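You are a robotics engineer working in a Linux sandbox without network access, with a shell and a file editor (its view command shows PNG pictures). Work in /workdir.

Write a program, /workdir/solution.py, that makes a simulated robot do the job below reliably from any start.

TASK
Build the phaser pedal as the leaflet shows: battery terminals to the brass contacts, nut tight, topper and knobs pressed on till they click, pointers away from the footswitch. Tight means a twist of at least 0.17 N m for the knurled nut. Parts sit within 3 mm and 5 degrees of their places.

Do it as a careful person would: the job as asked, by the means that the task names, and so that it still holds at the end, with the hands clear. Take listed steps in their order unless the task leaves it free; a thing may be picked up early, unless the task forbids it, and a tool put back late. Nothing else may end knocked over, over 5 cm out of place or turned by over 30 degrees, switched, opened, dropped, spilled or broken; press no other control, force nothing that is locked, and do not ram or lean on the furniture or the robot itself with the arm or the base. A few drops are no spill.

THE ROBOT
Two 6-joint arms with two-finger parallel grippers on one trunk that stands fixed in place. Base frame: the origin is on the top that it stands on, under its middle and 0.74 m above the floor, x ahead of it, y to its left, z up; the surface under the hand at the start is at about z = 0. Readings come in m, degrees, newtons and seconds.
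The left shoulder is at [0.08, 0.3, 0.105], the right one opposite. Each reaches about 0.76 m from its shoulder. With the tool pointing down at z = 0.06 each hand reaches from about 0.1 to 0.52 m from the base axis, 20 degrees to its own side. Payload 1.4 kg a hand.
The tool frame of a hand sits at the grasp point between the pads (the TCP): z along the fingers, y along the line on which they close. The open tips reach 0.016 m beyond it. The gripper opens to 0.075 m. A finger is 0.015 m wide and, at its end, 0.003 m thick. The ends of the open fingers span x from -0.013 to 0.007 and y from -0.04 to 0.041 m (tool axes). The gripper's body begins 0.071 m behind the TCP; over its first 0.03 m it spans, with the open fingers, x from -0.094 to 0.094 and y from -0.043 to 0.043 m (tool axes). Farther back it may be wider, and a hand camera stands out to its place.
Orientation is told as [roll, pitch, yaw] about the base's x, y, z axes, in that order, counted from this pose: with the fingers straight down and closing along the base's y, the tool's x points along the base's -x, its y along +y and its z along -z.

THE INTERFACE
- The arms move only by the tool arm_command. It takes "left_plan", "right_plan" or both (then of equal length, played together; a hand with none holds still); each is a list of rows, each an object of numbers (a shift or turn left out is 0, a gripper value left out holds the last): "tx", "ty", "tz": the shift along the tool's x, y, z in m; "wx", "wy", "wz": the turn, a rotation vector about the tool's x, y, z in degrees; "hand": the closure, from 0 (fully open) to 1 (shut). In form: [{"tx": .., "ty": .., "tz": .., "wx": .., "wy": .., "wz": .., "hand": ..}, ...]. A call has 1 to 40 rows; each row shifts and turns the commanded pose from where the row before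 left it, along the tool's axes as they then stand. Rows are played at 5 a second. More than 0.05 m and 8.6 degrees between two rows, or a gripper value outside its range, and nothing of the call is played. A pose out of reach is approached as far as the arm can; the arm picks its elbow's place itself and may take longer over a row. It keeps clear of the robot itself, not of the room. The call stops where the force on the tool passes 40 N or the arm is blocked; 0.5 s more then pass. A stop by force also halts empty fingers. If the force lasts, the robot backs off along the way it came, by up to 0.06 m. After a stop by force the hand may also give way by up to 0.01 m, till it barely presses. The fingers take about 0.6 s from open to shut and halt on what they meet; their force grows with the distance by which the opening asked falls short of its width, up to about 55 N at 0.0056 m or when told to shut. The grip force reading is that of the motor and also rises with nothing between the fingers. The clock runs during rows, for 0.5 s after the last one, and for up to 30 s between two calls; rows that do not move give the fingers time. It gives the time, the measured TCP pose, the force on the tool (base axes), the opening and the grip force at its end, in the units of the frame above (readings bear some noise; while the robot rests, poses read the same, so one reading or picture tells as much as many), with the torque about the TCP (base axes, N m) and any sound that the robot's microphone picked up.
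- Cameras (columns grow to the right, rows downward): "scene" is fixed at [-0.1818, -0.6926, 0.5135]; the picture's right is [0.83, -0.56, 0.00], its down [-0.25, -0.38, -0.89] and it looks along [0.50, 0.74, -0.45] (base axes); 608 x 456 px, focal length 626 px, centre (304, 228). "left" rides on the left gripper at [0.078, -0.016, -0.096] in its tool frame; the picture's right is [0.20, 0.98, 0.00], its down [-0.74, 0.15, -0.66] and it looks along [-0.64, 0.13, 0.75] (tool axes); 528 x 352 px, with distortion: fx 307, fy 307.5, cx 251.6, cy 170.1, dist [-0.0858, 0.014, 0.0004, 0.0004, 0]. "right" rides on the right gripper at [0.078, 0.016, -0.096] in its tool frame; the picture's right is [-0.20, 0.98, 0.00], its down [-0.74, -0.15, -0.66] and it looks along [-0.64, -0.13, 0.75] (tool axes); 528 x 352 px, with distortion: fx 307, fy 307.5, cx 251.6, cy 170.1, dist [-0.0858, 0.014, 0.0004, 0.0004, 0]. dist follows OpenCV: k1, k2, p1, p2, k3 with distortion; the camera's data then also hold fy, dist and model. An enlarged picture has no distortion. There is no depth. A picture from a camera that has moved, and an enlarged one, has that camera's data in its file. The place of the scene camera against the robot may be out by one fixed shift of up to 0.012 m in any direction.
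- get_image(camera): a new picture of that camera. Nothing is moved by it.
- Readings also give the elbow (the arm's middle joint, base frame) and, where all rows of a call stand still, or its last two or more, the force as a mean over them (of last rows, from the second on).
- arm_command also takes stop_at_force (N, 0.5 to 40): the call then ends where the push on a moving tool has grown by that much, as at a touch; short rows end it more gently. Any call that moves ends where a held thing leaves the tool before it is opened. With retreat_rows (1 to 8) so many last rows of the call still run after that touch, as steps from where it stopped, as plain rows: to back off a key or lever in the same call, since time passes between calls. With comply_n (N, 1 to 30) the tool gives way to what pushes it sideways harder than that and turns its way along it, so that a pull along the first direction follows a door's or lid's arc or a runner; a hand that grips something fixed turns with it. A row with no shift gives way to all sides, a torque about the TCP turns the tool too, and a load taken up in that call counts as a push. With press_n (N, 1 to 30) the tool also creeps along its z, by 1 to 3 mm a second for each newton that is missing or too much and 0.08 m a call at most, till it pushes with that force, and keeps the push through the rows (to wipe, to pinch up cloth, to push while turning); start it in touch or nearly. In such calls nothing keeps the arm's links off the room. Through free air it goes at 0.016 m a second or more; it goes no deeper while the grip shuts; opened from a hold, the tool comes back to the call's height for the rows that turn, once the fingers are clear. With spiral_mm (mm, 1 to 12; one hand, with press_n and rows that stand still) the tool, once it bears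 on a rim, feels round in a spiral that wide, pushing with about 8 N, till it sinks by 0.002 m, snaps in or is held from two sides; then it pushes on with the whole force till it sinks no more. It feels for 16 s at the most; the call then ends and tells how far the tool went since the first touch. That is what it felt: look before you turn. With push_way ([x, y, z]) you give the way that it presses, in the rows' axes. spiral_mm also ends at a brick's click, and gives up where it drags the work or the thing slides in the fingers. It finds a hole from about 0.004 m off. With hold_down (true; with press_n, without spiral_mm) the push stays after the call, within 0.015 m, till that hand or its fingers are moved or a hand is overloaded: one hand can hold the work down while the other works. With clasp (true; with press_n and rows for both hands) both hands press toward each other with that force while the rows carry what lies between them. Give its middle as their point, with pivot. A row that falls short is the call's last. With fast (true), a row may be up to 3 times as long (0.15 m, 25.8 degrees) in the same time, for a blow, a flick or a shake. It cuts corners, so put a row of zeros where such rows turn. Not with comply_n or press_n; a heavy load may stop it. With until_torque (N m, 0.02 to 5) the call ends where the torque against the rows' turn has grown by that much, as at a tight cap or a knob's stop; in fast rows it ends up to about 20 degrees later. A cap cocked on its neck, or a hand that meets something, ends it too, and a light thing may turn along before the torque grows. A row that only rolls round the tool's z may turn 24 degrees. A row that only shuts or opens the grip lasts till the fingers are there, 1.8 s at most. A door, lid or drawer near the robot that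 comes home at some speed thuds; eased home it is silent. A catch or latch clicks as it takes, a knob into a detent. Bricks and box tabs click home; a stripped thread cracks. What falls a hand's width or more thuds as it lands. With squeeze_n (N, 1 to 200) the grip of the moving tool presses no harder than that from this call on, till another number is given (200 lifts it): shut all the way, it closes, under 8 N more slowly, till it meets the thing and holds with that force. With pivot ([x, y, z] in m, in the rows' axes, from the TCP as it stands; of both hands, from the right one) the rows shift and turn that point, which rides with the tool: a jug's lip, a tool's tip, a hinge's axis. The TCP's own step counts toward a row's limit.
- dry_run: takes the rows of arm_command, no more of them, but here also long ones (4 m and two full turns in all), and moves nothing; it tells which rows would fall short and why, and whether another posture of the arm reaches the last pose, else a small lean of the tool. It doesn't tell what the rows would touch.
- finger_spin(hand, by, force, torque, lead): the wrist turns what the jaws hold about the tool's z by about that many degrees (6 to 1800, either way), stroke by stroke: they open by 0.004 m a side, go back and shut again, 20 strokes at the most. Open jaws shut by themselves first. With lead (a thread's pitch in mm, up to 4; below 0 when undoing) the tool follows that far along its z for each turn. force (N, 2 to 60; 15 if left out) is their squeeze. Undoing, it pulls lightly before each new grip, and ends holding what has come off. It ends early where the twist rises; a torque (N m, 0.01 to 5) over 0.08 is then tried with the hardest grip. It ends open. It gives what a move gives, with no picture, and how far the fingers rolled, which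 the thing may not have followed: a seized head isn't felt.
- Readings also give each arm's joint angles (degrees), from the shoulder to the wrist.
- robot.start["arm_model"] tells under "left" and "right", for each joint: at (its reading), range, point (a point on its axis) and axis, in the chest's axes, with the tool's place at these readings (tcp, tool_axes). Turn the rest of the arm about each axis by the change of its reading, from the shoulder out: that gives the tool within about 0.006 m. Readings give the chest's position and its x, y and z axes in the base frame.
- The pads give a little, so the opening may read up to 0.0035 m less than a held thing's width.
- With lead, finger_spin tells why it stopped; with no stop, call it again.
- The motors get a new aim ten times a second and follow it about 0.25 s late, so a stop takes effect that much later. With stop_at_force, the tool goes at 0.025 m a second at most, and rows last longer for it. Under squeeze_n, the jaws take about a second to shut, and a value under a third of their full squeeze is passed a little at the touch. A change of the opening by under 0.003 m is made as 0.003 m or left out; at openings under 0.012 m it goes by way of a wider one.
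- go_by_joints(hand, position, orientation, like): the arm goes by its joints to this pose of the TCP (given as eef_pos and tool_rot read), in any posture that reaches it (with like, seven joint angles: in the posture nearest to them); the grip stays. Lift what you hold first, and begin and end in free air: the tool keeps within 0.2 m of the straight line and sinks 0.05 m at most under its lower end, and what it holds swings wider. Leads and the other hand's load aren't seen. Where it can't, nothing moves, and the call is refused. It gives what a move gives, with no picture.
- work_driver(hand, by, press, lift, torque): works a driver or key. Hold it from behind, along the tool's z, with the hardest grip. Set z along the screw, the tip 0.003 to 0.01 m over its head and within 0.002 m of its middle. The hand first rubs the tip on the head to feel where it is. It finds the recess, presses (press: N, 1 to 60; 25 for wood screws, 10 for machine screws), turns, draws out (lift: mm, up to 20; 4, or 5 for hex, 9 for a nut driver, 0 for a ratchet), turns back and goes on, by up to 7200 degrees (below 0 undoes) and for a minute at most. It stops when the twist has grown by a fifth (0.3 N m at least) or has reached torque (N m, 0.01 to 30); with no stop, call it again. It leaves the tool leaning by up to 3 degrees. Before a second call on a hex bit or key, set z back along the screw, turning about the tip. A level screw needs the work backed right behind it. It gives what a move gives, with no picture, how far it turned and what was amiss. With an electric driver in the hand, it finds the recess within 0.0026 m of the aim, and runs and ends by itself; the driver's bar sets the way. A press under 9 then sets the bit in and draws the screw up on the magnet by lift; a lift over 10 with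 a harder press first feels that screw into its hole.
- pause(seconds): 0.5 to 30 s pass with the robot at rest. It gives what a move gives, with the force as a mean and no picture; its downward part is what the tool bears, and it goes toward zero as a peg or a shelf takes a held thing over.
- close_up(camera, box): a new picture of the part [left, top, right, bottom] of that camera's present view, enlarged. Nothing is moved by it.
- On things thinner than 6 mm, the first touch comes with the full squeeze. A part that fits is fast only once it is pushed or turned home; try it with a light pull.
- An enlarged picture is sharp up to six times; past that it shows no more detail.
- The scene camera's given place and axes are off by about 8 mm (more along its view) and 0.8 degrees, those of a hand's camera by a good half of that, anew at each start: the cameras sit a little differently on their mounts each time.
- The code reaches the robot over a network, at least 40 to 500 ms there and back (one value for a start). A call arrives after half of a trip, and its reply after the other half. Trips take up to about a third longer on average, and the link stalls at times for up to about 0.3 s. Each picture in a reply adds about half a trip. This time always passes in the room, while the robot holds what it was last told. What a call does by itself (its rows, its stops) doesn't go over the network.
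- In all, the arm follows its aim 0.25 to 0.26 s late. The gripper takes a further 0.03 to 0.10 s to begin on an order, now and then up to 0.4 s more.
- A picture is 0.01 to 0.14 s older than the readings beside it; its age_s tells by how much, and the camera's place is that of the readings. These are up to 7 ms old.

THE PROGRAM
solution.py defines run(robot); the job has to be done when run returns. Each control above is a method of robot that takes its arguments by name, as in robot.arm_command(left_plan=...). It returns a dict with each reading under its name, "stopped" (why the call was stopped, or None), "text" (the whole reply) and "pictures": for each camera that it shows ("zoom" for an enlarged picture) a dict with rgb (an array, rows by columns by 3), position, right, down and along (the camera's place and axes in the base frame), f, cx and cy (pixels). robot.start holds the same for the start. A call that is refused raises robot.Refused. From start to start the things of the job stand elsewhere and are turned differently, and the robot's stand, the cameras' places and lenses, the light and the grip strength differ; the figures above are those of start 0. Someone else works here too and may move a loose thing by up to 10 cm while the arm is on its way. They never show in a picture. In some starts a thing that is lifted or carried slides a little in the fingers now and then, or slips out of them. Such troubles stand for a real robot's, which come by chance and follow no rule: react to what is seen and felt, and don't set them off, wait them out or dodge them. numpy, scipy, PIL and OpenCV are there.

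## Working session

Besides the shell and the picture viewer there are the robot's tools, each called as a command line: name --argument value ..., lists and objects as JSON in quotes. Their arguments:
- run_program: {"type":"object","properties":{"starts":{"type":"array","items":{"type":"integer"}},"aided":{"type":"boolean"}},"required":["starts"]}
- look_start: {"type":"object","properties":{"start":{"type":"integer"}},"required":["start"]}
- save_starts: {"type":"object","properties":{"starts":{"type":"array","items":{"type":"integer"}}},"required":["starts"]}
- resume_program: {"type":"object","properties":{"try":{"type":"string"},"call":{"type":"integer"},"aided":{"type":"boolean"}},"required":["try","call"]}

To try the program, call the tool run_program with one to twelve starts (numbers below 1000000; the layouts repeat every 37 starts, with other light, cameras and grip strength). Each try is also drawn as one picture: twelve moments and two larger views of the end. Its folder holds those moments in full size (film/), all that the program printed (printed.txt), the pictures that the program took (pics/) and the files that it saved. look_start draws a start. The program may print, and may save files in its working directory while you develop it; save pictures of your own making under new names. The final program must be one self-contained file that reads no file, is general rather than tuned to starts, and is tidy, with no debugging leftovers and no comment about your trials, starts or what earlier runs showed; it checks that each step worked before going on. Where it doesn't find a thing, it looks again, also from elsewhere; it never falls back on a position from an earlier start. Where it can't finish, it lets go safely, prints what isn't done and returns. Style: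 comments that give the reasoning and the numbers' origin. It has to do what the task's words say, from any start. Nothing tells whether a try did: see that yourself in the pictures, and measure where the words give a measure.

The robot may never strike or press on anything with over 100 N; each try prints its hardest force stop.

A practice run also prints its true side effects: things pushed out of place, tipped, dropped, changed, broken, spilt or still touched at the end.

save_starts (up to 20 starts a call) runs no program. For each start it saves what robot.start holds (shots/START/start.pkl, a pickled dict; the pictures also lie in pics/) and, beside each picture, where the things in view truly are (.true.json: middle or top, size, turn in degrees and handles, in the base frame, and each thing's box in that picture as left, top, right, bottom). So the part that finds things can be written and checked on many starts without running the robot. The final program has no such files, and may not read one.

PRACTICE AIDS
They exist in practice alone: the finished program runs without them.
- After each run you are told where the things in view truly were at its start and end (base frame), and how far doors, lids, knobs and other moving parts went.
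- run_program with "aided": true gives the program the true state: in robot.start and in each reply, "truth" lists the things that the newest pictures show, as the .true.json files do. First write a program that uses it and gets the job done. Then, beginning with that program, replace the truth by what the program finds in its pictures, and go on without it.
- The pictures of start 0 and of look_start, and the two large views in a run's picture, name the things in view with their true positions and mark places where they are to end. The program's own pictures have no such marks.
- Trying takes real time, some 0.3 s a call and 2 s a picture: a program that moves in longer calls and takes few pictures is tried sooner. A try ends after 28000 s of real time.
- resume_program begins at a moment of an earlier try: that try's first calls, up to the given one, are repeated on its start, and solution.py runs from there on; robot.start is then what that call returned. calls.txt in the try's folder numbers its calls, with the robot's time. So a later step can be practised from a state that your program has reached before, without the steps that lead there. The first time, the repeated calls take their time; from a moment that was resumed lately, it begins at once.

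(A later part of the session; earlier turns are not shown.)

```bash
cd /workdir; cat src/f_eyes.py
```

```text
from d_parts import *
from e_arm import *


# ---------------------------------------------------------------------------------------------
# Seeing: a shape is slid over a picture till it locks on, then fitted in all six freedoms.
# ---------------------------------------------------------------------------------------------

def pixel_rates(picture, camera, at, points):
    """How these points of a thing move in the picture (N x 2 x 6) with each step of its pose."""
    arms = points @ at[:3, :3].T
    local = apply(inv(camera), arms + at[:3, 3])
    slope = np.stack([camera[:3, k] - local[:, k, None] / local[:, 2:] * camera[:3, 2] for k in (0, 1)], 1)
    slope *= picture.f / local[:, 2, None, None]
    return np.concatenate([slope, np.radians(np.cross(arms[:, None], slope))], 2)


class Sighting:
    """One thing in one picture, expected at a pose with a doubt (6 x 6) as the camera sees it."""

    def __init__(self, picture, shape, expected, doubt, screens):
        self.picture, self.shape, self.screens = picture, shape, screens
        self.camera = picture.camera.pose()
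        self.expected, self.doubt, self.at = expected, doubt + 1e-6 * np.eye(6), expected
        self.rough, self.match, self.length, self.whole = -1.0, 0.0, 0.0, 1.0

    def outline(self, spacing=4.0):
        return Outline(self.picture, self.camera, self.shape, self.at, self.screens, spacing)

    def surprise(self):
        step = gap(self.at, self.expected)
        return step @ np.linalg.solve(self.doubt, step)

    def merit(self):
        return self.match - self.surprise() / 400

    def lock(self, most=40):
        """Tries all likely shifts in the picture, for a few likely changes of size and turn."""
        outline = self.outline(5.0)
        if len(outline.points) < 8:
            return self
        some = slice(None, None, 1 + len(outline.points) // 160)
        pixels, weights, normals = outline.pixels[some], outline.weights[some], outline.normals[some]
        rates = pixel_rates(self.picture, self.camera, self.at, outline.points[some])
        shift = rates.mean(0)
        shift_doubt = shift @ self.doubt @ shift.T
        to_step = self.doubt @ shift.T @ np.linalg.inv(shift_doubt)

        # The ways in which the outline may still change once its shift is given, largest first.
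        values, vectors = np.linalg.eigh(self.doubt - to_step @ shift @ self.doubt)
        root = vectors * np.sqrt(np.maximum(values, 0))
        across = np.einsum("nk,nkj->nj", normals, rates) @ root
        _, sizes, ways = np.linalg.svd(across / np.sqrt(len(across)), full_matrices=False)
        # The edge maps forgive 2 pixels, so changes are tried 3 pixels apart.
        grids = [np.arange(-n, n + 1) * 3 / max(size, 1e-6) for size in sizes[:3] for n in [min(int(0.9 * size), 5)]]
        changes = np.stack(np.meshgrid(*grids), -1).reshape(-1, 3)
        changes = changes[np.argsort((changes ** 2).sum(1))[:most]]

        here = shift @ gap(self.at, self.expected)
        reach = np.clip(np.ceil(3.5 * np.sqrt(np.diag(shift_doubt)) / 2), 2, MARGIN).astype(int)
        shifts = 2.0 * np.stack(np.meshgrid(*[np.arange(-n, n + 1) for n in reach]), -1)
        unlikely = np.einsum("...i,ij,...j", shifts + here, np.linalg.inv(shift_doubt), shifts + here)
        maps = self.picture.edge_maps()
        turns = np.round(np.arctan2(normals[:, 1], normals[:, 0]) / np.pi * 8).astype(int) % 8
        self.length = outline.length(self.picture)
        best, share = -np.inf, min(1.0, 2 * self.length / outline.whole) ** 0.5
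        for change in changes:
            step = root @ ways[:3].T @ change
            corners = np.clip(np.round((pixels + rates @ step - 0.5) / 2), 0, self.picture.size // 2 - 1)
            score = np.zeros(unlikely.shape, np.float32)
            for (u, v), turn, weight in zip(corners.astype(int) + MARGIN - reach, turns, weights / weights.sum()):
                score += np.float32(weight) * maps[turn, v:v + len(score), u:u + score.shape[1]]
            # A tenth more of the outline on edges outweighs a pose that is three deviations off.
            score = score * share - (unlikely + change @ change) / 90
            spot = np.unravel_index(score.argmax(), score.shape)
            if score[spot] > best:
                best, best_step = score[spot], step + to_step @ shifts[spot]
        self.rough, self.at = float(best), nudge(self.at, best_step)
        return self

    def fit(self, spreads=(2.5, 1.5, 1.0)):
        """Draws the outline onto the nearest edges, heeding nearer ones (pixels) each round."""
        picture, firmness = self.picture, np.linalg.inv(self.doubt)
        for spread in spreads:
            outline = self.outline()
            if len(outline.points) < 8:
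                self.match = self.length = 0.0
                return self
            scale = outline.depth / picture.f       # millimetres a pixel
            spread = np.maximum(spread, 0.15 / scale)
            outline.find_edges(picture, int(np.ceil(2.5 * spread.max())))
            # An edge is good to a third of a pixel and a tenth of a millimetre, and errs alike along 5 mm.
            worth = np.minimum(4 * scale / 5, 1) / (0.35 ** 2 + (0.1 / scale) ** 2)
            for _ in range(4):
                miss, weight = outline.match(picture.project(self.camera, apply(self.at, outline.points))[0], spread)
                rates = np.einsum("nk,nkj->nj", outline.normals,
                                  pixel_rates(picture, self.camera, self.at, outline.points))
                self.sureness = rates.T @ (rates * (weight * worth)[:, None])
                pull = rates.T @ (weight * worth * miss) + firmness @ gap(self.expected, self.at)
                self.at = nudge(self.at, np.linalg.solve(self.sureness + firmness, pull))
        self.match = weight.sum() / outline.weights.sum()       # the share of the outline that lies on edges
        self.length, self.whole = outline.length(picture), outline.whole
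        return self


class Thing(Frame):
    """A part of the kit. It rides on nothing, on a hand or on the pedal's base."""

    def __init__(self, belief, name, kind, arm=None, on=None, seat=None):
        super().__init__(belief, None, np.eye(4), np.ones(6))
        self.name, self.kind, self.arm = name, kind, arm
        self.on, self.seat = on, seat       # the part that takes it, and its pose there
        self.found = self.fast = self.done = False      # fast: clicked on or on its thread, not to be lifted again
        self.fallen = False                 # whether it may lie any way up
        self.home = self.last = None        # where it was first seen, and where it was when it was lost

    def goal(self):
        return self.on.pose() @ self.seat

    def corners(self):
        return apply(self.pose(), self.kind.shape.corners())

    def miss(self):
        """The step from its seat to where it is, in the axes of the part that takes it."""
        return gap(inv(self.on.pose()) @ self.pose(), self.seat)

    def lose(self, fallen=False):
        self.hand_to(None, np.ones(6))
        self.found, self.fallen, self.last = False, self.fallen or fallen, self.pose()

    def play(self):
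        """How far it may have moved unseen: shoved over the table, slid along the fingers, or settled in its seat."""
        if self.parent is None:
            return np.array([5, 5, 0, 0, 0, 4])
        return np.array([1.2, 0.4, 4, 1.5, 4, 1.5] if isinstance(self.parent, Arm) else [1.5, 1.5, 2.5, 4, 4, 4])

    def stand(self, at, spread, turn_spread):
        """Starts afresh, upright at about this place and heading: on its tray, or perhaps on the table."""
        height, height_spread = self.kind.stands
        self.put(None, pose((*at[:2, 3], height), yaw_of(at)), [spread, spread, height_spread, 0.15, 0.15, turn_spread])


CUBE = np.array(list(product(np.linspace(-1, 1, 5), repeat=3)))


def likeness(logs, colour):
    """From 0 to 1, how like a colour these are. The spreads cover colour casts, and shadows in brightness."""
    values = np.stack([logs[..., 0] - logs[..., 1], logs[..., 2] - logs[..., 1], logs[..., 1]], -1)
    off = (values[..., None, :] - np.reshape(colour, (-1, 3))) / (0.13, 0.17, 0.45)
    return np.exp(-0.5 * (off ** 2).sum(-1).min(-1)).astype(np.float32)


class Eyes:
    """Finds things in the hand cameras' pictures and keeps the belief up to date with them."""

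    GOOD_MATCH = 0.58       # a right fit has 0.7 to 0.85 of its outline on edges, a wrong one 0.2 to 0.5

    def __init__(self, belief, arms, things):
        self.belief, self.arms, self.things = belief, arms, things

    def others(self, thing):
        return [other for other in self.things if other.found and other is not thing]

    def screens(self, thing):
        """All that may hide a thing. The fingers are taken a little larger, as their shape is known less well."""
        return [(gripper_shape(arm.span()), arm.pose(), 0.8) for arm in self.arms] + \
               [(other.kind.shape, other.pose(), 0.15) for other in self.others(thing)]

    def learn(self, frame, camera, sighting, trust=1.0):
        """Hands a fit to the belief. A distance that is told from a size is no better than that size: 0.1 mm."""
        ray = sighting.at[:3, 3] - sighting.camera[:3, 3]
        flaws = np.diag([0.03, 0.03, 0.03, 0.1, 0.1, 0.1]) ** 2
        flaws[:3, :3] += np.outer(ray, ray) * (0.001 + 0.1 / np.ptp(sighting.shape.corners(), axis=0).max()) ** 2
        firmness = np.linalg.inv(sighting.doubt)
        soften = trust * np.linalg.inv(np.eye(6) + sighting.sureness @ flaws)
        pull = (sighting.sureness + firmness) @ gap(sighting.at, sighting.expected)
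        sureness = soften @ sighting.sureness
        seen = inv(sighting.camera) @ nudge(sighting.expected, np.linalg.solve(sureness + firmness, soften @ pull))
        self.belief.learn(frame.rates_from(camera), sureness, lambda: gap(camera.pose() @ seen, frame.pose()))

    def see_fingers(self, arm, picture):
        """The empty fingers show how the camera sits on its hand."""
        sighting = Sighting(picture, gripper_shape(arm.opening), arm.pose(), arm.doubt_from(arm.camera), [])
        if sighting.lock().fit().match > self.GOOD_MATCH:
            self.learn(arm, arm.camera, sighting, trust=0.1)
        trace(f"   fingers {arm.side} {sighting.match:.2f} s{sighting.surprise():.0f} {gap(arm.camera.local, arm.told_mount)}")  #DEV

    def sight(self, picture, thing, moved=(0,) * 6):
        """Fits a thing where it is believed to be, give or take what it may have moved on its parent.
        None where too little of that place is in view."""
        rates = thing.rates()[:, thing.slot] * moved
        doubt = thing.doubt_from(picture.camera) + rates @ rates.T
        sighting = Sighting(picture, thing.kind.shape, thing.pose(), doubt, self.screens(thing))
        outline = sighting.outline()
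        # A small piece will do to follow a thing, but could lock on to something else from farther off.
        vague = np.sqrt(np.trace(doubt[:3, :3])) > 5
        if outline.length(picture) < max(30, (0.4 if vague else 0.08) * outline.whole):
            return None
        if vague:
            sighting.lock()
        return sighting.lock().fit()

    def see(self, picture, thing):
        """Whether the picture shows a thing about where it is believed to be; None where it cannot tell."""
        sighting = self.sight(picture, thing)
        if sighting is None:
            return None
        # Some edges still match when a thing has been shoved or has slid, so a middling fit has to stand a contest.
        # Not so with a part in the other hand, of which the fingers may leave only a strip in view.
        if sighting.merit() < 0.72 and (thing.parent not in self.arms or thing.parent is picture.camera.parent):
            rival = self.sight(picture, thing, thing.play())
            if rival: trace(f"     rival {thing.name} {sighting.match:.2f} s{sighting.surprise():.0f} -> {rival.match:.2f} s{rival.surprise():.0f} len {rival.length:.0f} d{gap(rival.at, rival.expected)}{' SWITCH' if rival.merit() > max(sighting.merit() + 0.09, self.GOOD_MATCH + 0.04) else ''}")  #DEV
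            if rival and rival.merit() > max(sighting.merit() + 0.09, self.GOOD_MATCH + 0.04):
                thing.loosen(thing.play())
                sighting = rival
        good = bool(sighting.match > self.GOOD_MATCH and sighting.surprise() < 60)
        trace(f"   see {thing.name} {picture.camera.parent.side[0]}{picture.number} {sighting.rough:.2f}/{sighting.match:.2f} s{sighting.surprise():.0f} len {sighting.length:.0f} d{gap(sighting.at, sighting.expected)}{'' if good else ' FAILED'}", picture, sighting)  #DEV
        if good:
            self.learn(thing, picture.camera, sighting)
        return good

    def look(self, arm, *things, round_about=None):
        """Takes a picture, enlarged on some points or else on the first thing, and follows the things in it."""
        if round_about is None:
            round_about = things[0].corners()
        margin = 6 + 2 * np.sqrt(np.trace(things[0].doubt_from(arm.camera)[:3, :3]))
        picture = arm.picture(arm.box_round(round_about, margin))
        return [self.see(picture, thing) for thing in things]

    def colour_map(self, picture, thing):
        """For every other pixel: where a thing would be that shows there, how like its colour the pixel is,
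        and how many such pixels make a millimetre. What is out of reach or behind a hand does not count."""
        kind, camera = thing.kind, picture.camera.pose()
        pixels = np.stack(np.meshgrid(*[np.arange(0, n, 2) for n in picture.size]), -1)
        rays = np.dstack([(pixels - picture.centre) / picture.f, np.ones(pixels.shape[:2])]) @ camera[:3, :3].T
        depth = (kind.stands[0] + kind.mark[2] - camera[2, 3]) / np.minimum(rays[..., 2], -1e-3)
        places = camera[:3, 3] + rays * depth[..., None]
        free = (places[..., 0] > 80) & (places[..., 0] < 480) & (np.abs(places[..., 1]) < 430)
        for shape, at, _ in self.screens(thing)[:len(self.arms)]:
            free[free] = ~shape.hides(apply(inv(at), camera[:3, 3]), apply(inv(at), places[free]), 1.0)
        scale = picture.f / np.median(depth[free]) / 2 if free.any() else 1.0
        return places, likeness(picture.log[::2, ::2], kind.colour) * free, scale

    def spots(self, thing, places, like, wide):
        """The places, likeliest first, of patches of a thing's colour that are about so many pixels wide."""
        score = cv2.GaussianBlur(like, (0, 0), wide / 4) - 0.7 * cv2.GaussianBlur(like, (0, 0), wide)
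        # Round things are quick to try, and a cream knob on its pale tray stands out little.
        for _ in range(6 if thing.kind.period else 25):
            spot = np.unravel_index(score.argmax(), score.shape)
            if score[spot] < 0.07:
                return
            cv2.circle(score, spot[::-1], int(wide), 0, -1)
            if all(norm(other.pose()[:2, 3] - places[spot][:2]) > 12 for other in self.others(thing)):
                yield places[spot]

    @staticmethod
    def colours(sighting, at, points):
        """The picture's logarithms at these points of a thing that lies at this pose."""
        return sample(sighting.picture.log, sighting.picture.project(sighting.camera, apply(at, points))[0])

    def pointer_turn(self, kind, sighting):
        """By how much a knob's pointer is turned from its fitted pose; None where no such pointer shows."""
        points = np.stack([ring(0, 0, 17, radius, 120) for radius in (2.5, 3.5, 4.5, 5.5)])
        light = self.colours(sighting, sighting.at, points)[..., 1].mean(0)
        contrast = kind.pointer * (light - np.median(light))
        if contrast.max() < 0.2 or contrast.max() < -1.5 * contrast.min():
            return None
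        weights = np.maximum(contrast - contrast.max() / 2, 0)
        return pose(yaw=np.degrees(np.angle(weights @ np.exp(2j * np.pi * np.arange(120) / 120))))

    def dark_turn(self, kind, sighting):
        """The half turn of a box-like part that puts its dark places where the picture has them; None where the
        faces in view leave that open. Each is set against a place 10 mm along its face, in the same light."""
        corners, eye = kind.shape.corners(), sighting.camera[:3, 3]
        middle, size = corners.mean(0), np.ptp(corners, axis=0)
        points = np.vstack([kind.dark, kind.dark - 10 * np.sign(kind.dark) * (size == size.max())])
        turns = [pose(middle) @ np.diag([x, y, x * y, 1]) @ pose(-middle) for x in (1, -1) for y in (1, -1)]
        scores = []
        for turn in turns:
            at = sighting.at @ turn
            places = apply(at, points)
            shown = sighting.picture.inside(sighting.picture.project(sighting.camera, places)[0])
            # A face that is seen at a glancing angle tells nothing.
            shown &= ~kind.shape.hides(apply(inv(at), eye), apply(inv(at), places + 3 * unit(eye - places)), 0.5)
            for shape, other, _ in sighting.screens:
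                shown &= ~shape.hides(apply(inv(other), eye), apply(inv(other), places), 2.0)
            dark, plain = np.median(self.colours(sighting, at, points[:, None] + CUBE * 1.5)[..., 0], 1).reshape(2, -1)
            trace(f"       d {dark - plain} {shown.astype(int)}", level=4)  #DEV
            scores.append(np.where(dark < plain - 0.3, 1, -1)[shown.reshape(2, -1).all(0)].sum())
        trace(f"       dark {np.array(scores)}", level=3)  #DEV
        return turns[np.argmax(scores)] if max(scores) > max(sorted(scores)[-2], -1) else None

    def identify(self, kind, sighting, share):
        """Whether a fitted thing has its colour over some share, and its marks; these turn the fit the right way."""
        patch = self.colours(sighting, sighting.at, kind.mark + CUBE * kind.patch / 3)
        like = likeness(patch, kind.colour)
        trace(f"       colour {np.quantile(like, [0.75, 0.85, 0.95])} {np.median(patch[np.argsort(-like)[:20]] @ np.array([[1, 0, 0], [-1, -1, 1], [0, 1, 0]]), 0)}", level=3)  #DEV
        turn = np.eye(4)
        if kind.dark:
            turn = self.dark_turn(kind, sighting)
        elif kind.pointer and sighting.at[:3, 2] @ unit(sighting.camera[:3, 3] - sighting.at[:3, 3]) > 0.3:
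            turn = self.pointer_turn(kind, sighting)
        if turn is None or np.quantile(like, 1 - share) < 0.25:
            return False
        if not np.allclose(turn, np.eye(4)):
            sighting.at = sighting.expected = sighting.at @ turn
            sighting.fit()
        return True

    def guesses(self, picture, thing):
        """Fits of a thing, standing upright and turned any way, at the spots of its colour; the best first."""
        kind, screens, fits = thing.kind, self.screens(thing), []
        places, like, scale = self.colour_map(picture, thing)
        for place in self.spots(thing, places, like, kind.patch * scale):
            tries = []
            for turn in np.arange(0, kind.period, 12) if kind.period else [0]:
                at = pose(place, turn) @ pose(-np.array(kind.mark))
                thing.stand(at, kind.patch / 3, 4)
                doubt = thing.doubt_from(picture.camera)
                tries.append(Sighting(picture, kind.shape, thing.pose(), doubt, screens).lock(most=9))
            # A part that is nearly alike when turned gives several peaks; each of them gets a fit.
            rough = np.array([sighting.rough for sighting in tries])
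            fits += [tries[k] for k in np.nonzero(rough >= np.maximum(np.roll(rough, 1), np.roll(rough, -1)))[0]]
        good = []
        for sighting in sorted(fits, key=lambda s: -s.rough)[:7 if kind.period else 12]:
            sighting.lock().fit()
            known = self.identify(kind, sighting, 0.15)
            trace(f"     try {thing.name} {sighting.rough:.2f}/{sighting.match:.2f} {sighting.length / sighting.whole:.2f} {known} {sighting.at[:3, 3]} {yaw_of(sighting.at):.0f}", level=2)  #DEV
            if (known and sighting.match > self.GOOD_MATCH and sighting.length > 0.7 * sighting.whole
                    and tilt_of(sighting.at) < 20):
                good.append(sighting)
        return sorted(good, key=lambda s: -s.match - s.rough)

    def search(self, arm, picture, thing):
        """Looks for a thing anywhere in a picture. What seems to be it is made sure of in an enlargement."""
        thing.found, tried = False, []
        if thing.fallen:
            return self.search_fallen(arm, picture, thing)
        for guess in self.guesses(picture, thing):
            if len(tried) > 1 or any(norm(guess.at[:2, 3] - place) < 15 for place in tried):
                continue
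            tried.append(guess.at[:2, 3])
            near = arm.picture(arm.box_round(apply(guess.at, thing.kind.shape.corners()), 12))
            for best in self.guesses(near, thing)[:1]:
                if best.match > self.GOOD_MATCH + 0.05 and best.rough > 0.25:
                    best.at = best.at @ pose(yaw=wrap(yaw_of(best.at), thing.kind.period or 360) - yaw_of(best.at))
                    thing.stand(best.at, 50, 10)
                    best.expected, best.doubt = thing.pose(), thing.doubt_from(arm.camera)
                    self.learn(thing, arm.camera, best.fit((1.5, 1.0)))
                    trace(f"   found {thing.name} {arm.side[0]}{near.number} {best.rough:.2f}/{best.match:.2f} at {thing.pose()[:3, 3]} {yaw_of(thing.pose()):.1f}", near, best)  #DEV
                    thing.found = True
                    thing.home = thing.pose() if thing.home is None else thing.home
                    return True
        return False

    def floors(self, eye, ray):
        """The heights of what a thing seen along this ray may lie on: table, tray or base plate, or the shell's top."""
        heights = [5.0]
        for other in self.things:
            if other.found and other.kind is SHELL:
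                top = other.pose()[2, 3] + SHELL_HEIGHT
                x, y, _ = apply(inv(other.pose()), eye + ray * (top + 8 - eye[2]) / ray[2])
                heights += [top] * bool(abs(x) < 80 and abs(y) < 37)
        return heights

    def fallen_guesses(self, picture, thing, place):
        """Fits of a thing that lies any way up on the line of sight to a place; the best first."""
        kind, screens, eye = thing.kind, self.screens(thing), picture.camera.pose()[:3, 3]
        points, ray = np.vstack(kind.shape.solids), place - eye
        tries = []
        for floor, tilt, spin, turn in product(self.floors(eye, ray), kind.tilts, range(0, 360, 45), range(0, 360, 15)):
            # It may lean any way on something, but it lies on one of its four sides. Many ways look alike.
            if ((spin % 90 and tilt > 30) or (spin and (tilt % 180 == 0 or kind.period < 360))
                    or (turn and tilt % 180 == 0 and not kind.period)):
                continue
            at = pose(yaw=turn, pitch=tilt) @ pose(yaw=spin) @ pose(-np.array(kind.mark))
            at[:3, 3] += eye + ray * (floor - apply(at, points)[:, 2].min() - eye[2]) / ray[2]
            doubt = np.diag(np.square([kind.patch / 3, kind.patch / 3, 3 + kind.patch / 8, 8, 8, 6]))
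            tries.append(Sighting(picture, kind.shape, at, doubt, screens).lock(most=3))
        good = []
        # Seen edge-on, a part has a short outline, which matches by chance more easily.
        for sighting in sorted(tries, key=lambda s: -s.rough * s.length ** 0.5)[:25]:
            sighting.expected = sighting.at
            sighting.lock().fit((4.0, 2.5, 1.5, 1.0))
            known = tilt_of(sighting.at) < max(kind.tilts) + 25 and self.identify(kind, sighting, 0.06)
            trace(f"     fallen {thing.name} {sighting.rough:.2f}/{sighting.match:.2f} {sighting.length:.0f} {sighting.length / sighting.whole:.2f} {known} {sighting.at[:3, 3]} t{tilt_of(sighting.at):.0f} y{yaw_of(sighting.at):.0f}", level=2)  #DEV
            if known and sighting.match > self.GOOD_MATCH + 0.08 and sighting.length > 0.5 * sighting.whole:
                good.append(sighting)
        # The two ends of a round part on its side look nearly alike; the way it was last left tips the scale.
        lay = np.zeros(2) if thing.last is None else thing.last[:2, 2]
        return sorted(good, key=lambda s: (0.5 - s.match - 0.04 * lay @ s.at[:2, 2]) * s.length)

    def blobs(self, picture, thing, reach):
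        """The middles of the patches of a thing's colour, whatever their shape; the nearest to where it fell first."""
        places, like, scale = self.colour_map(picture, thing)
        blobs = []
        for place in self.spots(thing, places, like, min(thing.kind.patch, 20) * scale):
            for _ in range(4):
                weights = like ** 2 * (np.linalg.norm(places - place, axis=2) < 1.2 * reach)
                place = np.tensordot(weights, places, 2) / (weights.sum() + 1e-9)
            if all(norm(place - other) > reach / 2 for other in blobs):
                blobs.append(place)
        if thing.last is None:
            return blobs
        # What falls on a tray bounces a few centimetres, and someone may move it by ten.
        ways = {norm(place[:2] - thing.last[:2, 3]): place for place in blobs}
        return [ways[way] for way in sorted(ways) if way < 250]

    def search_fallen(self, arm, picture, thing):
        """Looks closely at the likeliest patches for a thing that may lie any way up."""
        reach = np.ptp(thing.kind.shape.corners(), axis=0).max() / 2
        for place in self.blobs(picture, thing, reach)[:2 if thing.kind.period else 4]:
            near = arm.picture(arm.box_round(place[None], reach + 18))
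            for best in self.fallen_guesses(near, thing, place)[:1]:
                thing.put(None, best.at, [50, 50, 10, 10, 10, 10])
                best.expected, best.doubt = thing.pose(), thing.doubt_from(arm.camera)
                self.learn(thing, arm.camera, best.fit((1.5, 1.0)))
                trace(f"   found fallen {thing.name} {arm.side[0]}{near.number} {best.rough:.2f}/{best.match:.2f} at {thing.pose()[:3, 3]} t{tilt_of(thing.pose()):.0f} y{yaw_of(thing.pose()):.1f}", near, best)  #DEV
                thing.found = True
                return True
        return False
```

```bash
cd /workdir; cat src/d_parts.py src/c_belief.py
```

```text
from a_geom import *


# ---------------------------------------------------------------------------------------------
# The kit. Sizes are measured from enlarged pictures of the parts. Each part's origin is the
# middle of its underside; x runs from the footswitch to the knobs and y to the left of that.
# ---------------------------------------------------------------------------------------------

PLATE = 5.5                                     # the base plate's top, on which jacks, battery and shell stand
JACK_SEATS = [(28.0, -14.2), (28.0, 14.2)]
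BATTERY_SEAT = (-19.0, 0.0)
STANDOFFS, STANDOFF_TOP, PIN_TOP = (3.0, 60.0), 25.6, 32.5
BOARD_X = 31.5
FOOTSWITCH_X, BUSHING_TOP, PLUNGER_TOP = -49.0, 57.3, 66.0
POTS = [(19.0, 0.0), (46.0, -14.0), (46.0, 14.0)]      # MIX, DEPTH, SPEED
SHAFT_TOP = 59.6
SHELL_HEIGHT, NUT_WIDTH = 42.0, 24.0
TOPPER_FOOT, KNOB_FOOT = 57.9, 48.9             # where these sit once they have clicked


def add_pocket(shape, x, y, half_x, half_y, top, wall=2.06, bevel=1.12):
    outer = [rect(x - half_x, x + half_x, y - half_y, y + half_y, z) for z in (PLATE, top)]
    inner = [rect(x - half_x + wall, x + half_x - wall, y - half_y + wall, y + half_y - wall, z)
             for z in (PLATE, top - bevel)]
    for outline, weight in zip(outer + inner, (0.7, 1, 0.5, 1)):
        shape.loop(outline, weight)
    for k in range(4):
        shape.solid(*[outline[[k, (k + 1) % 4]] for outline in outer + inner])


def base_shape():
    shape = Shape()
    shape.box(-74.8, 74.8, -31.8, 31.8, 0, PLATE, (0.3, 0, 1))
    for x, y in JACK_SEATS:
        add_pocket(shape, x, y, 10.33, 11.34, 10.47)
    add_pocket(shape, *BATTERY_SEAT, 15.53, 25.58, 11.44)
    for side in (-1, 1):
        x = BATTERY_SEAT[0] + side * 6.53
        shape.box(x - 3, x + 3, -24.9, -23.9, 11, 17.4, (0, 1, 1))
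        for y in (-22.5, 22.5):
            x = side * 65.5
            shape.box(x - 3.07, x + 3.07, y - 3.07, y + 3.07, PLATE, 19.4)
            shape.prism(rect(x - 3.07, x + 3.07, y - 3.07, y + 3.07, 19.4),
                        rect(x - 1.1, x + 1.1, y - 1.1, y + 1.1, 21.5), (0, 0.5, 0.5))
    for x in STANDOFFS:
        shape.prism(ring(x, 0, PLATE, 4.18, 6), ring(x, 0, 24.3, 4.18, 6))
        shape.solid(ring(x, 0, 24.3, 4.18, 6), ring(x, 0, STANDOFF_TOP, 3.3, 6))
        shape.post(x, 0, STANDOFF_TOP, PIN_TOP - 1.5, 1.83, (0, 1, 0))
    x = FOOTSWITCH_X
    shape.box(x - 8.27, x + 8.27, -8.67, 8.67, PLATE, 42.5)
    shape.post(x, 0, 42.5, 55.4, 5.97, (1, 1, 0.5))
    shape.solid(ring(x, 0, 55.4, 5.97), ring(x, 0, BUSHING_TOP, 4.9))
    shape.post(x, 0, BUSHING_TOP, 64.1, 4.0, (0.5, 1, 0.5))
    shape.prism(ring(x, 0, 64.1, 4.0), ring(x, 0, 65.4, 3.03), (0, 0, 1))
    return shape


def jack_shape():
    shape, nose = Shape(), Shape()
    shape.box(-8, 8, -9, 9, 0, 19.5)
    nose.post(0, 0, 0, 8.7, 5)
    nose.loop(ring(0, 0, 8.7, 3))
    return shape.add(nose, pose((0, -9, 10.2), roll=90))


def battery_shape():
    shape = Shape()
    shape.box(-12.8, 12.8, -21.1, 22.5, 0, 16.3)
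    shape.loop([[-12.8, -11.4, 0], [-12.8, -11.4, 16.3], [12.8, -11.4, 16.3], [12.8, -11.4, 0]], closed=False)
    return shape


def board_shape():
    shape = Shape()
    shape.box(-34, 34, -23, 23, 0, 1.6, (0.5, 0, 1))
    for x in STANDOFFS:
        shape.loop(ring(x - BOARD_X, 0, 1.6, 2.69, 16))
    for x, y in POTS:
        x -= BOARD_X
        shape.post(x, y, 1.6, 9.8, 7.8)
        shape.prism(ring(x, y, 9.8, 7.8), ring(x, y, 11.2, 6.83), (0, 0, 0.7))
        shape.post(x, y, 11.2, 22.3, 4.23)
        shape.post(x, y, 22.3, 33, 3, (0.5, 1, 0.5))
        shape.prism(ring(x, y, 33, 3), ring(x, y, 34, 2), (0, 0, 0.7))
    shape.box(-27.1, -9.3, 12.1, 19.9, 1.6, 5.6)
    return shape


def shell_shape():
    shape = Shape()
    shape.box(-72, 72, -29.1, 29.1, 0, SHELL_HEIGHT)
    shape.loop(ring(FOOTSWITCH_X, 0, SHELL_HEIGHT, 6.57))
    for x, y in POTS:
        shape.loop(ring(x, y, SHELL_HEIGHT, 4.96))
    for y in (-29.1, 29.1):
        shape.loop([[21.6, y, 0], [21.6, y, 17.3], [34.3, y, 17.3], [34.3, y, 0]], closed=False)
    return shape


def nut_shape():
    shape = Shape()
    shape.prism(ring(0, 0, 0, 12.63, 12), ring(0, 0, 9, 12.63, 12), (1, 0.3, 1))
    for z in (0, 9):
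        shape.loop(ring(0, 0, z, 6.38))
    return shape


def topper_shape():
    shape = Shape()
    shape.post(0, 0, 0, 12, 10)
    shape.solid(ring(0, 0, 12, 10), ring(0, 0, 13.5, 6))
    shape.loop(ring(0, 0, 0, 4.3))
    return shape


def knob_shape():
    shape = Shape()
    shape.post(0, 0, 0, 16, 8)
    shape.prism(ring(0, 0, 16, 8), ring(0, 0, 17, 7), (0, 0, 0.7))
    shape.loop(rect(0.85, 7.5, -1, 1, 17.1), 2)
    shape.loop(ring(0, 0, 0, 3.3))
    return shape


def gripper_shape(opening):
    return shaped_gripper(round(float(opening), 1))


@lru_cache(maxsize=16)
def shaped_gripper(opening):
    """The two fingers, which flare away from the camera, and the body behind them (tool axes)."""
    levels = [rect(-3.4, 7.6, -0.45, 1.54, 16), rect(-27.6, 8.0, 0.37, 6.42, -12.9),
              rect(-45.4, 9.4, 1.0, 14.76, -35), rect(-59.8, 9.5, 1.48, 21.29, -52)]
    finger, shape = Shape(), Shape()
    for k in range(3):
        finger.prism(levels[k], levels[k + 1], (k == 0, 1, 0))
    finger.solid(levels[3], rect(-94, 12, 1.5, 26, -71))
    for side in (-1, 1):
        shape.add(finger, np.diag([1, side, 1, 1]) @ pose((0, opening / 2, 0)))
    shape.solid(rect(-94, 20, -43, 43, -71), rect(-94, 20, -43, 43, -160))
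    return shape


def bracket_shape():
    """The rest of the gripper's body, on the camera's side, where it hides nothing from that camera."""
    shape = Shape()
    shape.box(20, 100, -43, 43, -160, -71)
    return shape


@dataclass(eq=False)
class Kind:
    """What is known beforehand of one kind of part."""
    shape: Shape
    colour: tuple           # log red/green, log blue/green and log green, as Picture.log has them; one or more
    mark: tuple             # a point at which that colour shows
    patch: float            # about how wide the colour is there
    dark: tuple = ()        # points that are darker than the rest of their face; they tell how it is turned
    period: float = 360     # the turn after which it looks the same; 0 where it is round
    pointer: int = 0        # 1 where it has a light pointer, -1 where a dark one
    stands: tuple = (6.0, 3.0)      # the height of its underside, give or take: on its tray or else on the table
    holds: tuple = ()       # where the fingertips go, and its width there; the last is for use after a fall
    turns: tuple = (0, 180)     # the headings with which a hand can hold it
    pinches: tuple = ()     # heading, middle and width of each line along which it can be pinched to be shifted
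    tilts: tuple = ()       # by about how much it may lean after a fall
    squeeze: float = 25.0   # newtons
    entry: float = 0.0      # how far above its seat it first meets the pedal
    rest: float = 0.0       # how far above its seat it stops under a light push
    snaps: bool = False


ANY_WAY = range(-165, 181, 15)
BASE = Kind(base_shape(), (-0.26, 0.46, 4.3), (FOOTSWITCH_X, 0, 25), 18, stands=(1.5, 0.3))
JACK = Kind(jack_shape(), (0.07, -0.09, 4.15), (0, 0, 15), 16, tilts=(0, 30, 60, 90),
            holds=(((0, 0, 8), 16),), turns=(-90, 90), entry=5.0,
            pinches=((90, (0, 0, 9.8), 16), (0, (0, -4.35, 10.2), 26.7)))
# Footswitch and standoff leave the fingers no room by the battery's middle, so it is held by its black cap.
BATTERY = Kind(battery_shape(), (0.39, -0.84, 4.9), (0, 5, 10), 26, tilts=(0, 25, 55, 90),
               dark=((0, -16, 16.3), (-12.8, -16, 8), (12.8, -16, 8)),
               holds=(((0, -16.5, 7.3), 25.6),), turns=(-90,), squeeze=40, entry=6.0,
               pinches=((90, (0, 0.7, 8.2), 25.6), (0, (0, -0.4, 8.2), 45.8)))
# The board's green looks warmer where it faces the tray. Off its rails, its edges lie too low for the fingers, and it
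# is held by the bushings of two pots.
BOARD = Kind(board_shape(), ((-0.34, -0.43, 4.6), (-0.12, -0.47, 4.5)), (0, 0, 1.6), 46, stands=(15.0, 7.5),
             tilts=(0, 20, 50, 100, 120, 180), holds=(((15, 0, -5), 46), ((14.5, 0, 14.5), 36.5)),
             entry=PIN_TOP - STANDOFF_TOP, pinches=((0, (14.5, 0, 0.8), 46), (90, (0, 0, 0.8), 68)))
SHELL = Kind(shell_shape(), (0.32, 0.47, 4.25), (0, 0, 36), 80, tilts=(0, 15, 35),
             dark=tuple((x, y, SHELL_HEIGHT) for x, y in POTS + [(FOOTSWITCH_X, 0)]),
             holds=(((0, 0, 16), 58.2),), entry=23.0, pinches=((0, (0, 0, 21), 58.2),))
NUT = Kind(nut_shape(), (0.30, -0.68, 4.3), (0, 0, 7), 22, period=30, tilts=(0, 25, 55, 90),
           holds=(((0, 0, 1.8), NUT_WIDTH),), turns=ANY_WAY, squeeze=50, entry=19.0, rest=6.4,
           pinches=tuple((turn, (0, 0, 4.5), NUT_WIDTH) for turn in range(15, 180, 30)))
ROUND = dict(period=0, tilts=(0, 25, 60, 90, 120, 155, 180), turns=ANY_WAY, squeeze=50, snaps=True)
TOPPER = Kind(topper_shape(), (0.24, -1.15, 5.05), (0, 0, 12), 18, holds=(((0, 0, 3), 20),), entry=9.0, rest=1.3,
              pinches=tuple((turn, (0, 0, 6), 20) for turn in range(0, 180, 10)), **ROUND)
KNOB = dict(shape=knob_shape(), mark=(0, 0, 17), patch=14, holds=(((0, 0, 4.5), 16),), entry=10.8, rest=1.0,
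            pinches=tuple((turn, (0, 0, 8), 16) for turn in range(0, 180, 10)), **ROUND)
BLACK_KNOB = Kind(colour=(0.07, -0.10, 4.05), pointer=1, **KNOB)
CREAM_KNOB = Kind(colour=(0.12, -0.22, 5.15), pointer=-1, **KNOB)
RED_KNOB = Kind(colour=(0.98, -0.15, 4.15), pointer=1, **KNOB)
from a_geom import *


# ---------------------------------------------------------------------------------------------
# What is believed about the arms, the cameras and the things: one Kalman filter for all of it.
# Since the errors are tied together, a part's place as seen from a hand is known much better
# than the place of either, and every picture also calibrates the arm that took it.
# ---------------------------------------------------------------------------------------------

class Belief:
    def __init__(self):
        self.cov = np.zeros((0, 0))
        self.owners = []

    def claim(self, spread, correct):
        """Adds six unknowns with these standard deviations; correct(step) applies a change to them."""
        slot = slice(len(self.cov), len(self.cov) + 6)
        self.cov = np.pad(self.cov, (0, 6))
        self.owners.append((slot, correct))
        self.fade(slot, 0, spread)
        return slot

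    def fade(self, slot, kept, spread):
        """Keeps a share of what is known of six unknowns and adds fresh doubt."""
        self.cov[slot] *= kept
        self.cov[:, slot] *= kept
        self.cov[slot, slot] += np.diag(np.square(spread))

    def learn(self, rates, sureness, miss):
        """Takes in a fitted pose. miss() is the step still wanting to it, sureness the fit's information."""
        tied = self.cov @ rates.T
        doubt = rates @ tied
        for _ in range(3):      # repeated, because turns of a few degrees are not quite linear
            step = tied @ np.linalg.solve(doubt + 1e-9 * np.eye(len(doubt)), miss())
            for slot, correct in self.owners:
                correct(step[slot])
        self.cov -= tied @ np.linalg.solve(np.eye(len(doubt)) + sureness @ doubt, sureness) @ tied.T
        self.cov = (self.cov + self.cov.T) / 2


def lever(arm):
    """How a step of a body shows at a point that lies by arm from its origin."""
    out = np.eye(6)
    out[:3, 3:] = np.radians(np.cross(np.eye(3), arm)).T
    return out


class Uncertain:
    """Something with a pose(), and with rates() that tell how this changes with each unknown of the belief."""

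    def rates_from(self, other):
        """The rates of its pose as another sees it."""
        return self.rates() - lever(self.pose()[:3, 3] - other.pose()[:3, 3]) @ other.rates()

    def doubt_from(self, other):
        rates = self.rates_from(other)
        return rates @ self.belief.cov @ rates.T


class Frame(Uncertain):
    """Something that stands free or rides on a parent."""

    def __init__(self, belief, parent, local, spread):
        self.belief, self.parent, self.local = belief, parent, local
        self.slot = belief.claim(spread, self.correct)

    def correct(self, step):
        self.local = nudge(self.local, step)

    def pose(self):
        return self.local if self.parent is None else self.parent.pose() @ self.local

    def rates(self):
        if self.parent is None:
            out = np.zeros((6, len(self.belief.cov)))
            out[:, self.slot] = np.eye(6)
            return out
        on = self.parent.pose()
        out = lever(on[:3, :3] @ self.local[:3, 3]) @ self.parent.rates()
        out[:, self.slot] += np.kron(np.eye(2), on[:3, :3])
        return out

    def put(self, parent, local, spread):
        """Starts afresh from a new pose."""
        self.parent, self.local = parent, local
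        self.belief.fade(self.slot, 0, spread)

    def hand_to(self, parent, spread):
        """Stays where it is, give or take the spread, but rides on another parent from now on."""
        before, now = self.rates(), self.pose()
        self.parent, self.local = parent, now if parent is None else inv(parent.pose()) @ now
        after = self.rates()
        own = after[:, self.slot].copy()
        after[:, self.slot] = 0
        change = np.eye(len(self.belief.cov))
        change[self.slot] = own.T @ (before - after)
        self.belief.cov = change @ self.belief.cov @ change.T
        self.loosen(spread)

    def loosen(self, spread):
        self.belief.fade(self.slot, 1, spread)
```

```bash
cd /workdir; cat src/a_geom.py src/z_dev.py; cat tmp/ov.py; ls runs | tail -15
```

```text
from dataclasses import dataclass, replace
from functools import lru_cache
from itertools import combinations_with_replacement, product

import cv2
import numpy as np
from scipy.spatial import ConvexHull
from scipy.spatial.transform import Rotation


# ---------------------------------------------------------------------------------------------
# Poses. Everything inside the program is in millimetres and degrees; a pose is a 4 x 4 matrix.
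# ---------------------------------------------------------------------------------------------

def pose(place=(0, 0, 0), yaw=0.0, pitch=0.0, roll=0.0):
    out = np.eye(4)
    out[:3, :3] = Rotation.from_euler("xyz", [roll, pitch, yaw], degrees=True).as_matrix()
    out[:3, 3] = place
    return out


def inv(a):
    out = np.eye(4)
    out[:3, :3] = a[:3, :3].T
    out[:3, 3] = -a[:3, :3].T @ a[:3, 3]
    return out


def apply(a, points):
    return np.asarray(points, float) @ a[:3, :3].T + a[:3, 3]


def nudge(a, step):
    """The pose shifted by step[:3] and turned about its own origin by step[3:] (outer axes)."""
    out = a.copy()
    out[:3, 3] += step[:3]
    out[:3, :3] = cv2.Rodrigues(np.radians(np.asarray(step[3:], float)))[0] @ a[:3, :3]
    return out


def gap(a, b):
    """The step that nudges b into a."""
    turn = Rotation.from_matrix(a[:3, :3] @ b[:3, :3].T).as_rotvec(degrees=True)
    return np.r_[a[:3, 3] - b[:3, 3], turn]


def wrap(angle, period=360.0):
    return (angle + period / 2) % period - period / 2


def yaw_of(a):
    """The heading of a pose, taken from its y axis so that it also serves a hand that points down."""
    return np.degrees(np.arctan2(-a[0, 1], a[1, 1]))


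def tilt_of(a):
    return np.degrees(np.arccos(np.clip(a[2, 2], -1, 1)))


def lifted(a, height):
    return nudge(a, [0, 0, height, 0, 0, 0])


def norm(v):
    return float(np.linalg.norm(v))


def unit(v):
    return v / np.linalg.norm(v, axis=-1, keepdims=True)


# The tool's axes with the fingers straight down, closing along y.
DOWN = np.diag([-1.0, 1.0, -1.0, 1.0])


def hand_pose(place, yaw=0.0, pitch=0.0, roll=0.0):
    """A tool pose: fingers down, leaning by pitch and roll in its own heading yaw."""
    return pose(place, yaw, pitch, roll) @ DOWN


# ---------------------------------------------------------------------------------------------
# Shapes: the edges that a thing shows in a picture, and convex solids that hide what is behind.
# ---------------------------------------------------------------------------------------------

def ring(x, y, z, radius, sides=24, phase=0.0):
    angle = np.radians(phase) + np.arange(sides) * 2 * np.pi / sides
    return np.c_[x + radius * np.cos(angle), y + radius * np.sin(angle), np.full(sides, float(z))]


def rect(x0, x1, y0, y1, z):
    return np.array([[x0, y0, z], [x1, y0, z], [x1, y1, z], [x0, y1, z]], float)


class Shape:
    def __init__(self):
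        self.lines = []     # (start, end, weight) of every sharp edge
        self.tubes = []     # (start, end, radius, weight): their outline depends on the view
        self.solids = []    # corner points of convex solids
        self._planes = None

    def loop(self, points, weight=1.0, closed=True):
        points = np.asarray(points, float)
        ends = np.roll(points, -1, 0) if closed else points[1:]
        self.lines += [(a, b, weight) for a, b in zip(points, ends)]

    def solid(self, *points):
        self.solids.append(np.vstack(points))

    def prism(self, low, high, weights=(1, 1, 1)):
        """A convex solid between two outlines; the weights are of its lower, upright and upper edges."""
        self.solid(low, high)
        if weights[0]:
            self.loop(low, weights[0])
        if weights[1]:
            self.lines += [(a, b, weights[1]) for a, b in zip(low, high)]
        if weights[2]:
            self.loop(high, weights[2])

    def box(self, x0, x1, y0, y1, z0, z1, weights=(1, 1, 1)):
        self.prism(rect(x0, x1, y0, y1, z0), rect(x0, x1, y0, y1, z1), weights)

    def post(self, x, y, z0, z1, radius, weights=(1, 1, 1)):
        """An upright cylinder."""
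        self.prism(ring(x, y, z0, radius), ring(x, y, z1, radius), (weights[0], 0, weights[2]))
        self.tubes.append((np.array([x, y, z0], float), np.array([x, y, z1], float), radius, weights[1]))

    def add(self, other, at):
        """Builds another shape in at a pose; returns the whole."""
        self.lines += [(apply(at, a), apply(at, b), w) for a, b, w in other.lines]
        self.tubes += [(apply(at, a), apply(at, b), r, w) for a, b, r, w in other.tubes]
        self.solids += [apply(at, s) for s in other.solids]
        self._planes = None
        return self

    def corners(self):
        """The corners of the box round it."""
        points = np.vstack(self.solids)
        return np.stack(np.meshgrid(*zip(points.min(0), points.max(0))), -1).reshape(-1, 3)

    def segments(self, eye):
        """Starts, ends and weights of all edges as seen from the point eye, hidden ones included."""
        found = list(self.lines)
        for a, b, radius, weight in self.tubes:
            axis = (b - a) / norm(b - a)
            toward = (eye - a) - axis * ((eye - a) @ axis)
            cos = min(radius / norm(toward), 1.0)
            toward = toward / norm(toward)
            for side in (-1, 1):
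                out = radius * (cos * toward + side * np.sqrt(1 - cos * cos) * np.cross(axis, toward))
                found.append((a + out, b + out, weight))
        if not found:
            return np.zeros((0, 3)), np.zeros((0, 3)), np.zeros(0)
        return tuple(np.array(column, float) for column in zip(*found))

    def hides(self, eye, points, grow=-0.12):
        """Which points lie behind or in a solid. Shrunk a little, a solid leaves its own edges in view."""
        if self._planes is None:
            self._planes = []
            for corners in self.solids:
                middle = corners.mean(0)
                planes = np.unique(ConvexHull(corners).equations.round(6), axis=0)
                self._planes.append((planes, middle, np.linalg.norm(corners - middle, axis=1).max()))
        rays = points - eye
        length2 = (rays * rays).sum(1)
        hidden = np.zeros(len(points), bool)
        for planes, middle, radius in self._planes:
            to_middle = middle - eye
            miss2 = to_middle @ to_middle - (rays @ to_middle) ** 2 / length2
            near = np.nonzero((miss2 < (radius + 2 * abs(grow)) ** 2) & ~hidden)[0]
            if not len(near):
                continue
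            rate = rays[near] @ planes[:, :3].T
            rate[np.abs(rate) < 1e-9] = 1e-9
            cross = -(planes[:, :3] @ eye + planes[:, 3] - grow) / rate
            enter = np.where(rate < 0, cross, 0).max(1)
            leave = np.where(rate > 0, cross, 1).min(1)
            hidden[near] = enter < leave
        return hidden

    def shades(self, at, points, margin, side):
        """Whether the shape at this pose hides any of these points from far above (side 1) or below (side -1)."""
        return self.hides(apply(inv(at), at[:3, 3] + (0, 0, side * 5000)), apply(inv(at), points), margin).any()
# development harness
import pickle, os, time, io, traceback
np.set_printoptions(precision=2, suppress=True, linewidth=220)
DEV = dict(calls=0, pics=0, t=0.0, log=[], level=1, ov={}, truth={})
NM = {'pedal base': 'base', 'pedal jack': 'jack', 'block battery': 'battery', 'phaser circuit board': 'board', 'pedal shell': 'shell', 'knurled nut': 'nut', 'footswitch topper': 'topper', 'pointer knob': 'knob'}


def trace(msg, picture=None, sighting=None, level=1):
    if level <= DEV['level']:
        line = f"{DEV['calls']:3d} {DEV['t']:5.1f} {msg}"
        if not DEV.get('offline'):
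            with open('trace.txt', 'a') as f:
                print(line, file=f)
        if DEV.get('offline') or not msg.startswith((' ', 'CHECK')):
            print(line, flush=True)
    if picture is not None and not DEV.get('offline'):
        DEV['log'].append(('fit', picture.number, msg, sighting.camera, sighting.at, sighting.outline(3.0).pixels.astype(np.float32), [k for k, v in globals().items() if isinstance(v, Kind) and v.shape is sighting.shape][:1], [(None if not isinstance(s, Shape) else ([k for k, v in globals().items() if isinstance(v, Kind) and v.shape is s] or [float(np.ptp(np.vstack(s.solids[:1] + s.solids[4:5])[:, 1]) - 12.84)])[0], a, g) for s, a, g in sighting.screens]))


class Recorder:
    def __init__(self, robot):
        self.robot, self.start, self.Refused = robot, robot.start, robot.Refused

    def __getattr__(self, name):
        def call(**k):
            try:
                r = getattr(self.robot, name)(**k)
            except self.robot.Refused as e:
                trace(f'REFUSED {name} {e}')
                raise
            DEV['calls'] += 1
            DEV['t'] = r.get('time_s', DEV['t'])
            lite = {a: b for a, b in r.items() if a != 'pictures'}
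            if name == 'close_up':
                DEV['pics'] += 1
                r['pictures']['zoom']['number'] = DEV['pics']
                lite['zoom'] = {a: b for a, b in r['pictures']['zoom'].items() if a != 'rgb'}
            elif name != 'dry_run':
                extra = [l for l in r['text'].split('\n') if l.strip() and not l.startswith(('time_s', 'left_', 'right_', 'chest')) and 'joints allow' not in l]
                opts = ' '.join(f'{a}={b}' for a, b in k.items() if not a.endswith('_plan') and a != 'push_way')
                side = k.get('hand') or ('left' if 'left_plan' in k else 'right')
                if opts or r['stopped'] or extra or DEV['level'] > 1:
                    trace(f"      {name} {opts} F{np.array(r[side + '_force'])} M{np.array(r[side + '_moment'])} w{1000 * r[side + '_gripper_width']:.1f} {r['stopped']} | {' '.join(extra)[:400]}")
            for t in r.get('truth') or []:
                if t['name'] in NM:
                    DEV['truth'].setdefault(DEV['calls'], []).append(t)
            DEV['log'].append(('call', name, k, lite))
            return r
        return call


class Pk(pickle.Pickler):
    def persistent_id(self, o):
        if isinstance(o, Recorder):
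            return 'ROBOT'
        if isinstance(o, (type, Kind)):
            for k, v in globals().items():
                if v is o:
                    return k


def checkpoint(job, name):
    trace(f'CHECKPOINT {name} at call {DEV["calls"]}')
    if not DEV.get('offline'):
        with open(f'ck{DEV["calls"]}.pkl', 'wb') as f:
            Pk(f).dump((job, name, DEV['calls']))


def restore(robot, path):
    class Up(pickle.Unpickler):
        def persistent_load(self, k):
            return robot if k == 'ROBOT' else globals()[k]
    job, name, DEV['calls'] = Up(open(path, 'rb')).load()
    return job


def show_truth(*names):
    if DEV['truth']:
        k = max(DEV['truth'])
        trace('TRUTH ' + ' | '.join(f"{NM[t['name']]} {np.array(t['centre']) * 1000} z{t['foot_top_z'][0] * 1000:.0f} y{t['yaw']:.0f} t{t['tilt']}" + ''.join(f' {a}={b}' for a, b in t.items() if a not in ('name', 'centre', 'size', 'yaw', 'tilt', 'foot_top_z', 'box')) for t in DEV['truth'][k] if not names or NM[t['name']] in names))


final_run = run


def run(robot):
    t0 = time.time()
    robot = Recorder(robot)
    try:
        main(robot)
    except Exception:
        print(traceback.format_exc())
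    finally:
        print('real', time.time() - t0, 'cpu', time.process_time())
        if not DEV.get('offline'):
            pickle.dump((robot.start, DEV['log']), open('log.pkl', 'wb'))


def truth(*names):
    t = DEV['truth'].get(max(DEV['truth'])) if DEV['truth'] else []
    return ' '.join(f"{NM[x['name']]} {np.array(x['centre']) * 1000} z{x['foot_top_z'][0] * 1000:.0f}-{x['foot_top_z'][1] * 1000:.0f} y{x['yaw']:.0f} t{x['tilt']}" for x in t if NM[x['name']] in names)


def extra(r):
    return ' '.join(l[:100] for l in r['text'].split('\n') if l.strip() and not l.startswith(('time_s', 'left_', 'right_', 'chest')) and 'joints allow' not in l)
"""ov.py RUN pics(comma) [cols] [width]: overlays of the fits"""
from lib import *
d,st,log=runlog(sys.argv[1]);Z=zooms(d);ims=[];cols=int(sys.argv[3]) if len(sys.argv)>3 else 3;W=int(sys.argv[4]) if len(sys.argv)>4 else 528
first=min(e[3]['zoom']['number'] for e in log if e[0]=='call' and e[1]=='close_up');n=sum(1 for e in log if e[0]=='call' and e[1]=='close_up');Z=Z[-n:]
for k in map(int,sys.argv[2].split(',')):
    im=cv2.imread(Z[k-first]);sc=W/im.shape[1];im=cv2.resize(im,(W,int(W*2/3)),interpolation=cv2.INTER_CUBIC);im=np.clip(255*(im/255.)**0.7,0,255).astype('u1')
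    fits={}
    for e in log:
        if e[0]=='fit' and e[1]==k: fits[e[2].split(str(k))[0]]=e
    if not os.environ.get('BARE'):
      for j,e in enumerate(fits.values()):
        for u in (e[5]+.5)*sc-.5: cv2.circle(im,tuple(np.round(u*4).astype(int)),3,(0,0,255) if 'FAILED' in e[2] else [(0,255,0),(255,255,0),(255,0,255)][j%3],-1,cv2.LINE_AA,2)
    im=im[::-1,::-1].copy();cv2.putText(im,str(k),(5,18),0,0.55,(0,255,255),1);ims.append(im)
while len(ims)%cols: ims.append(ims[0]*0)
cv2.imwrite('/workdir/tmp/a.png',np.vstack([np.hstack(ims[i:i+cols]) for i in range(0,len(ims),cols)]))
036_start89
036_start91
037_start37
038_start148
038_start150
038_start154
038_start155
038_start157
038_start158
038_start160
038_start161
038_start162
038_start163
038_start165
038_start166
```

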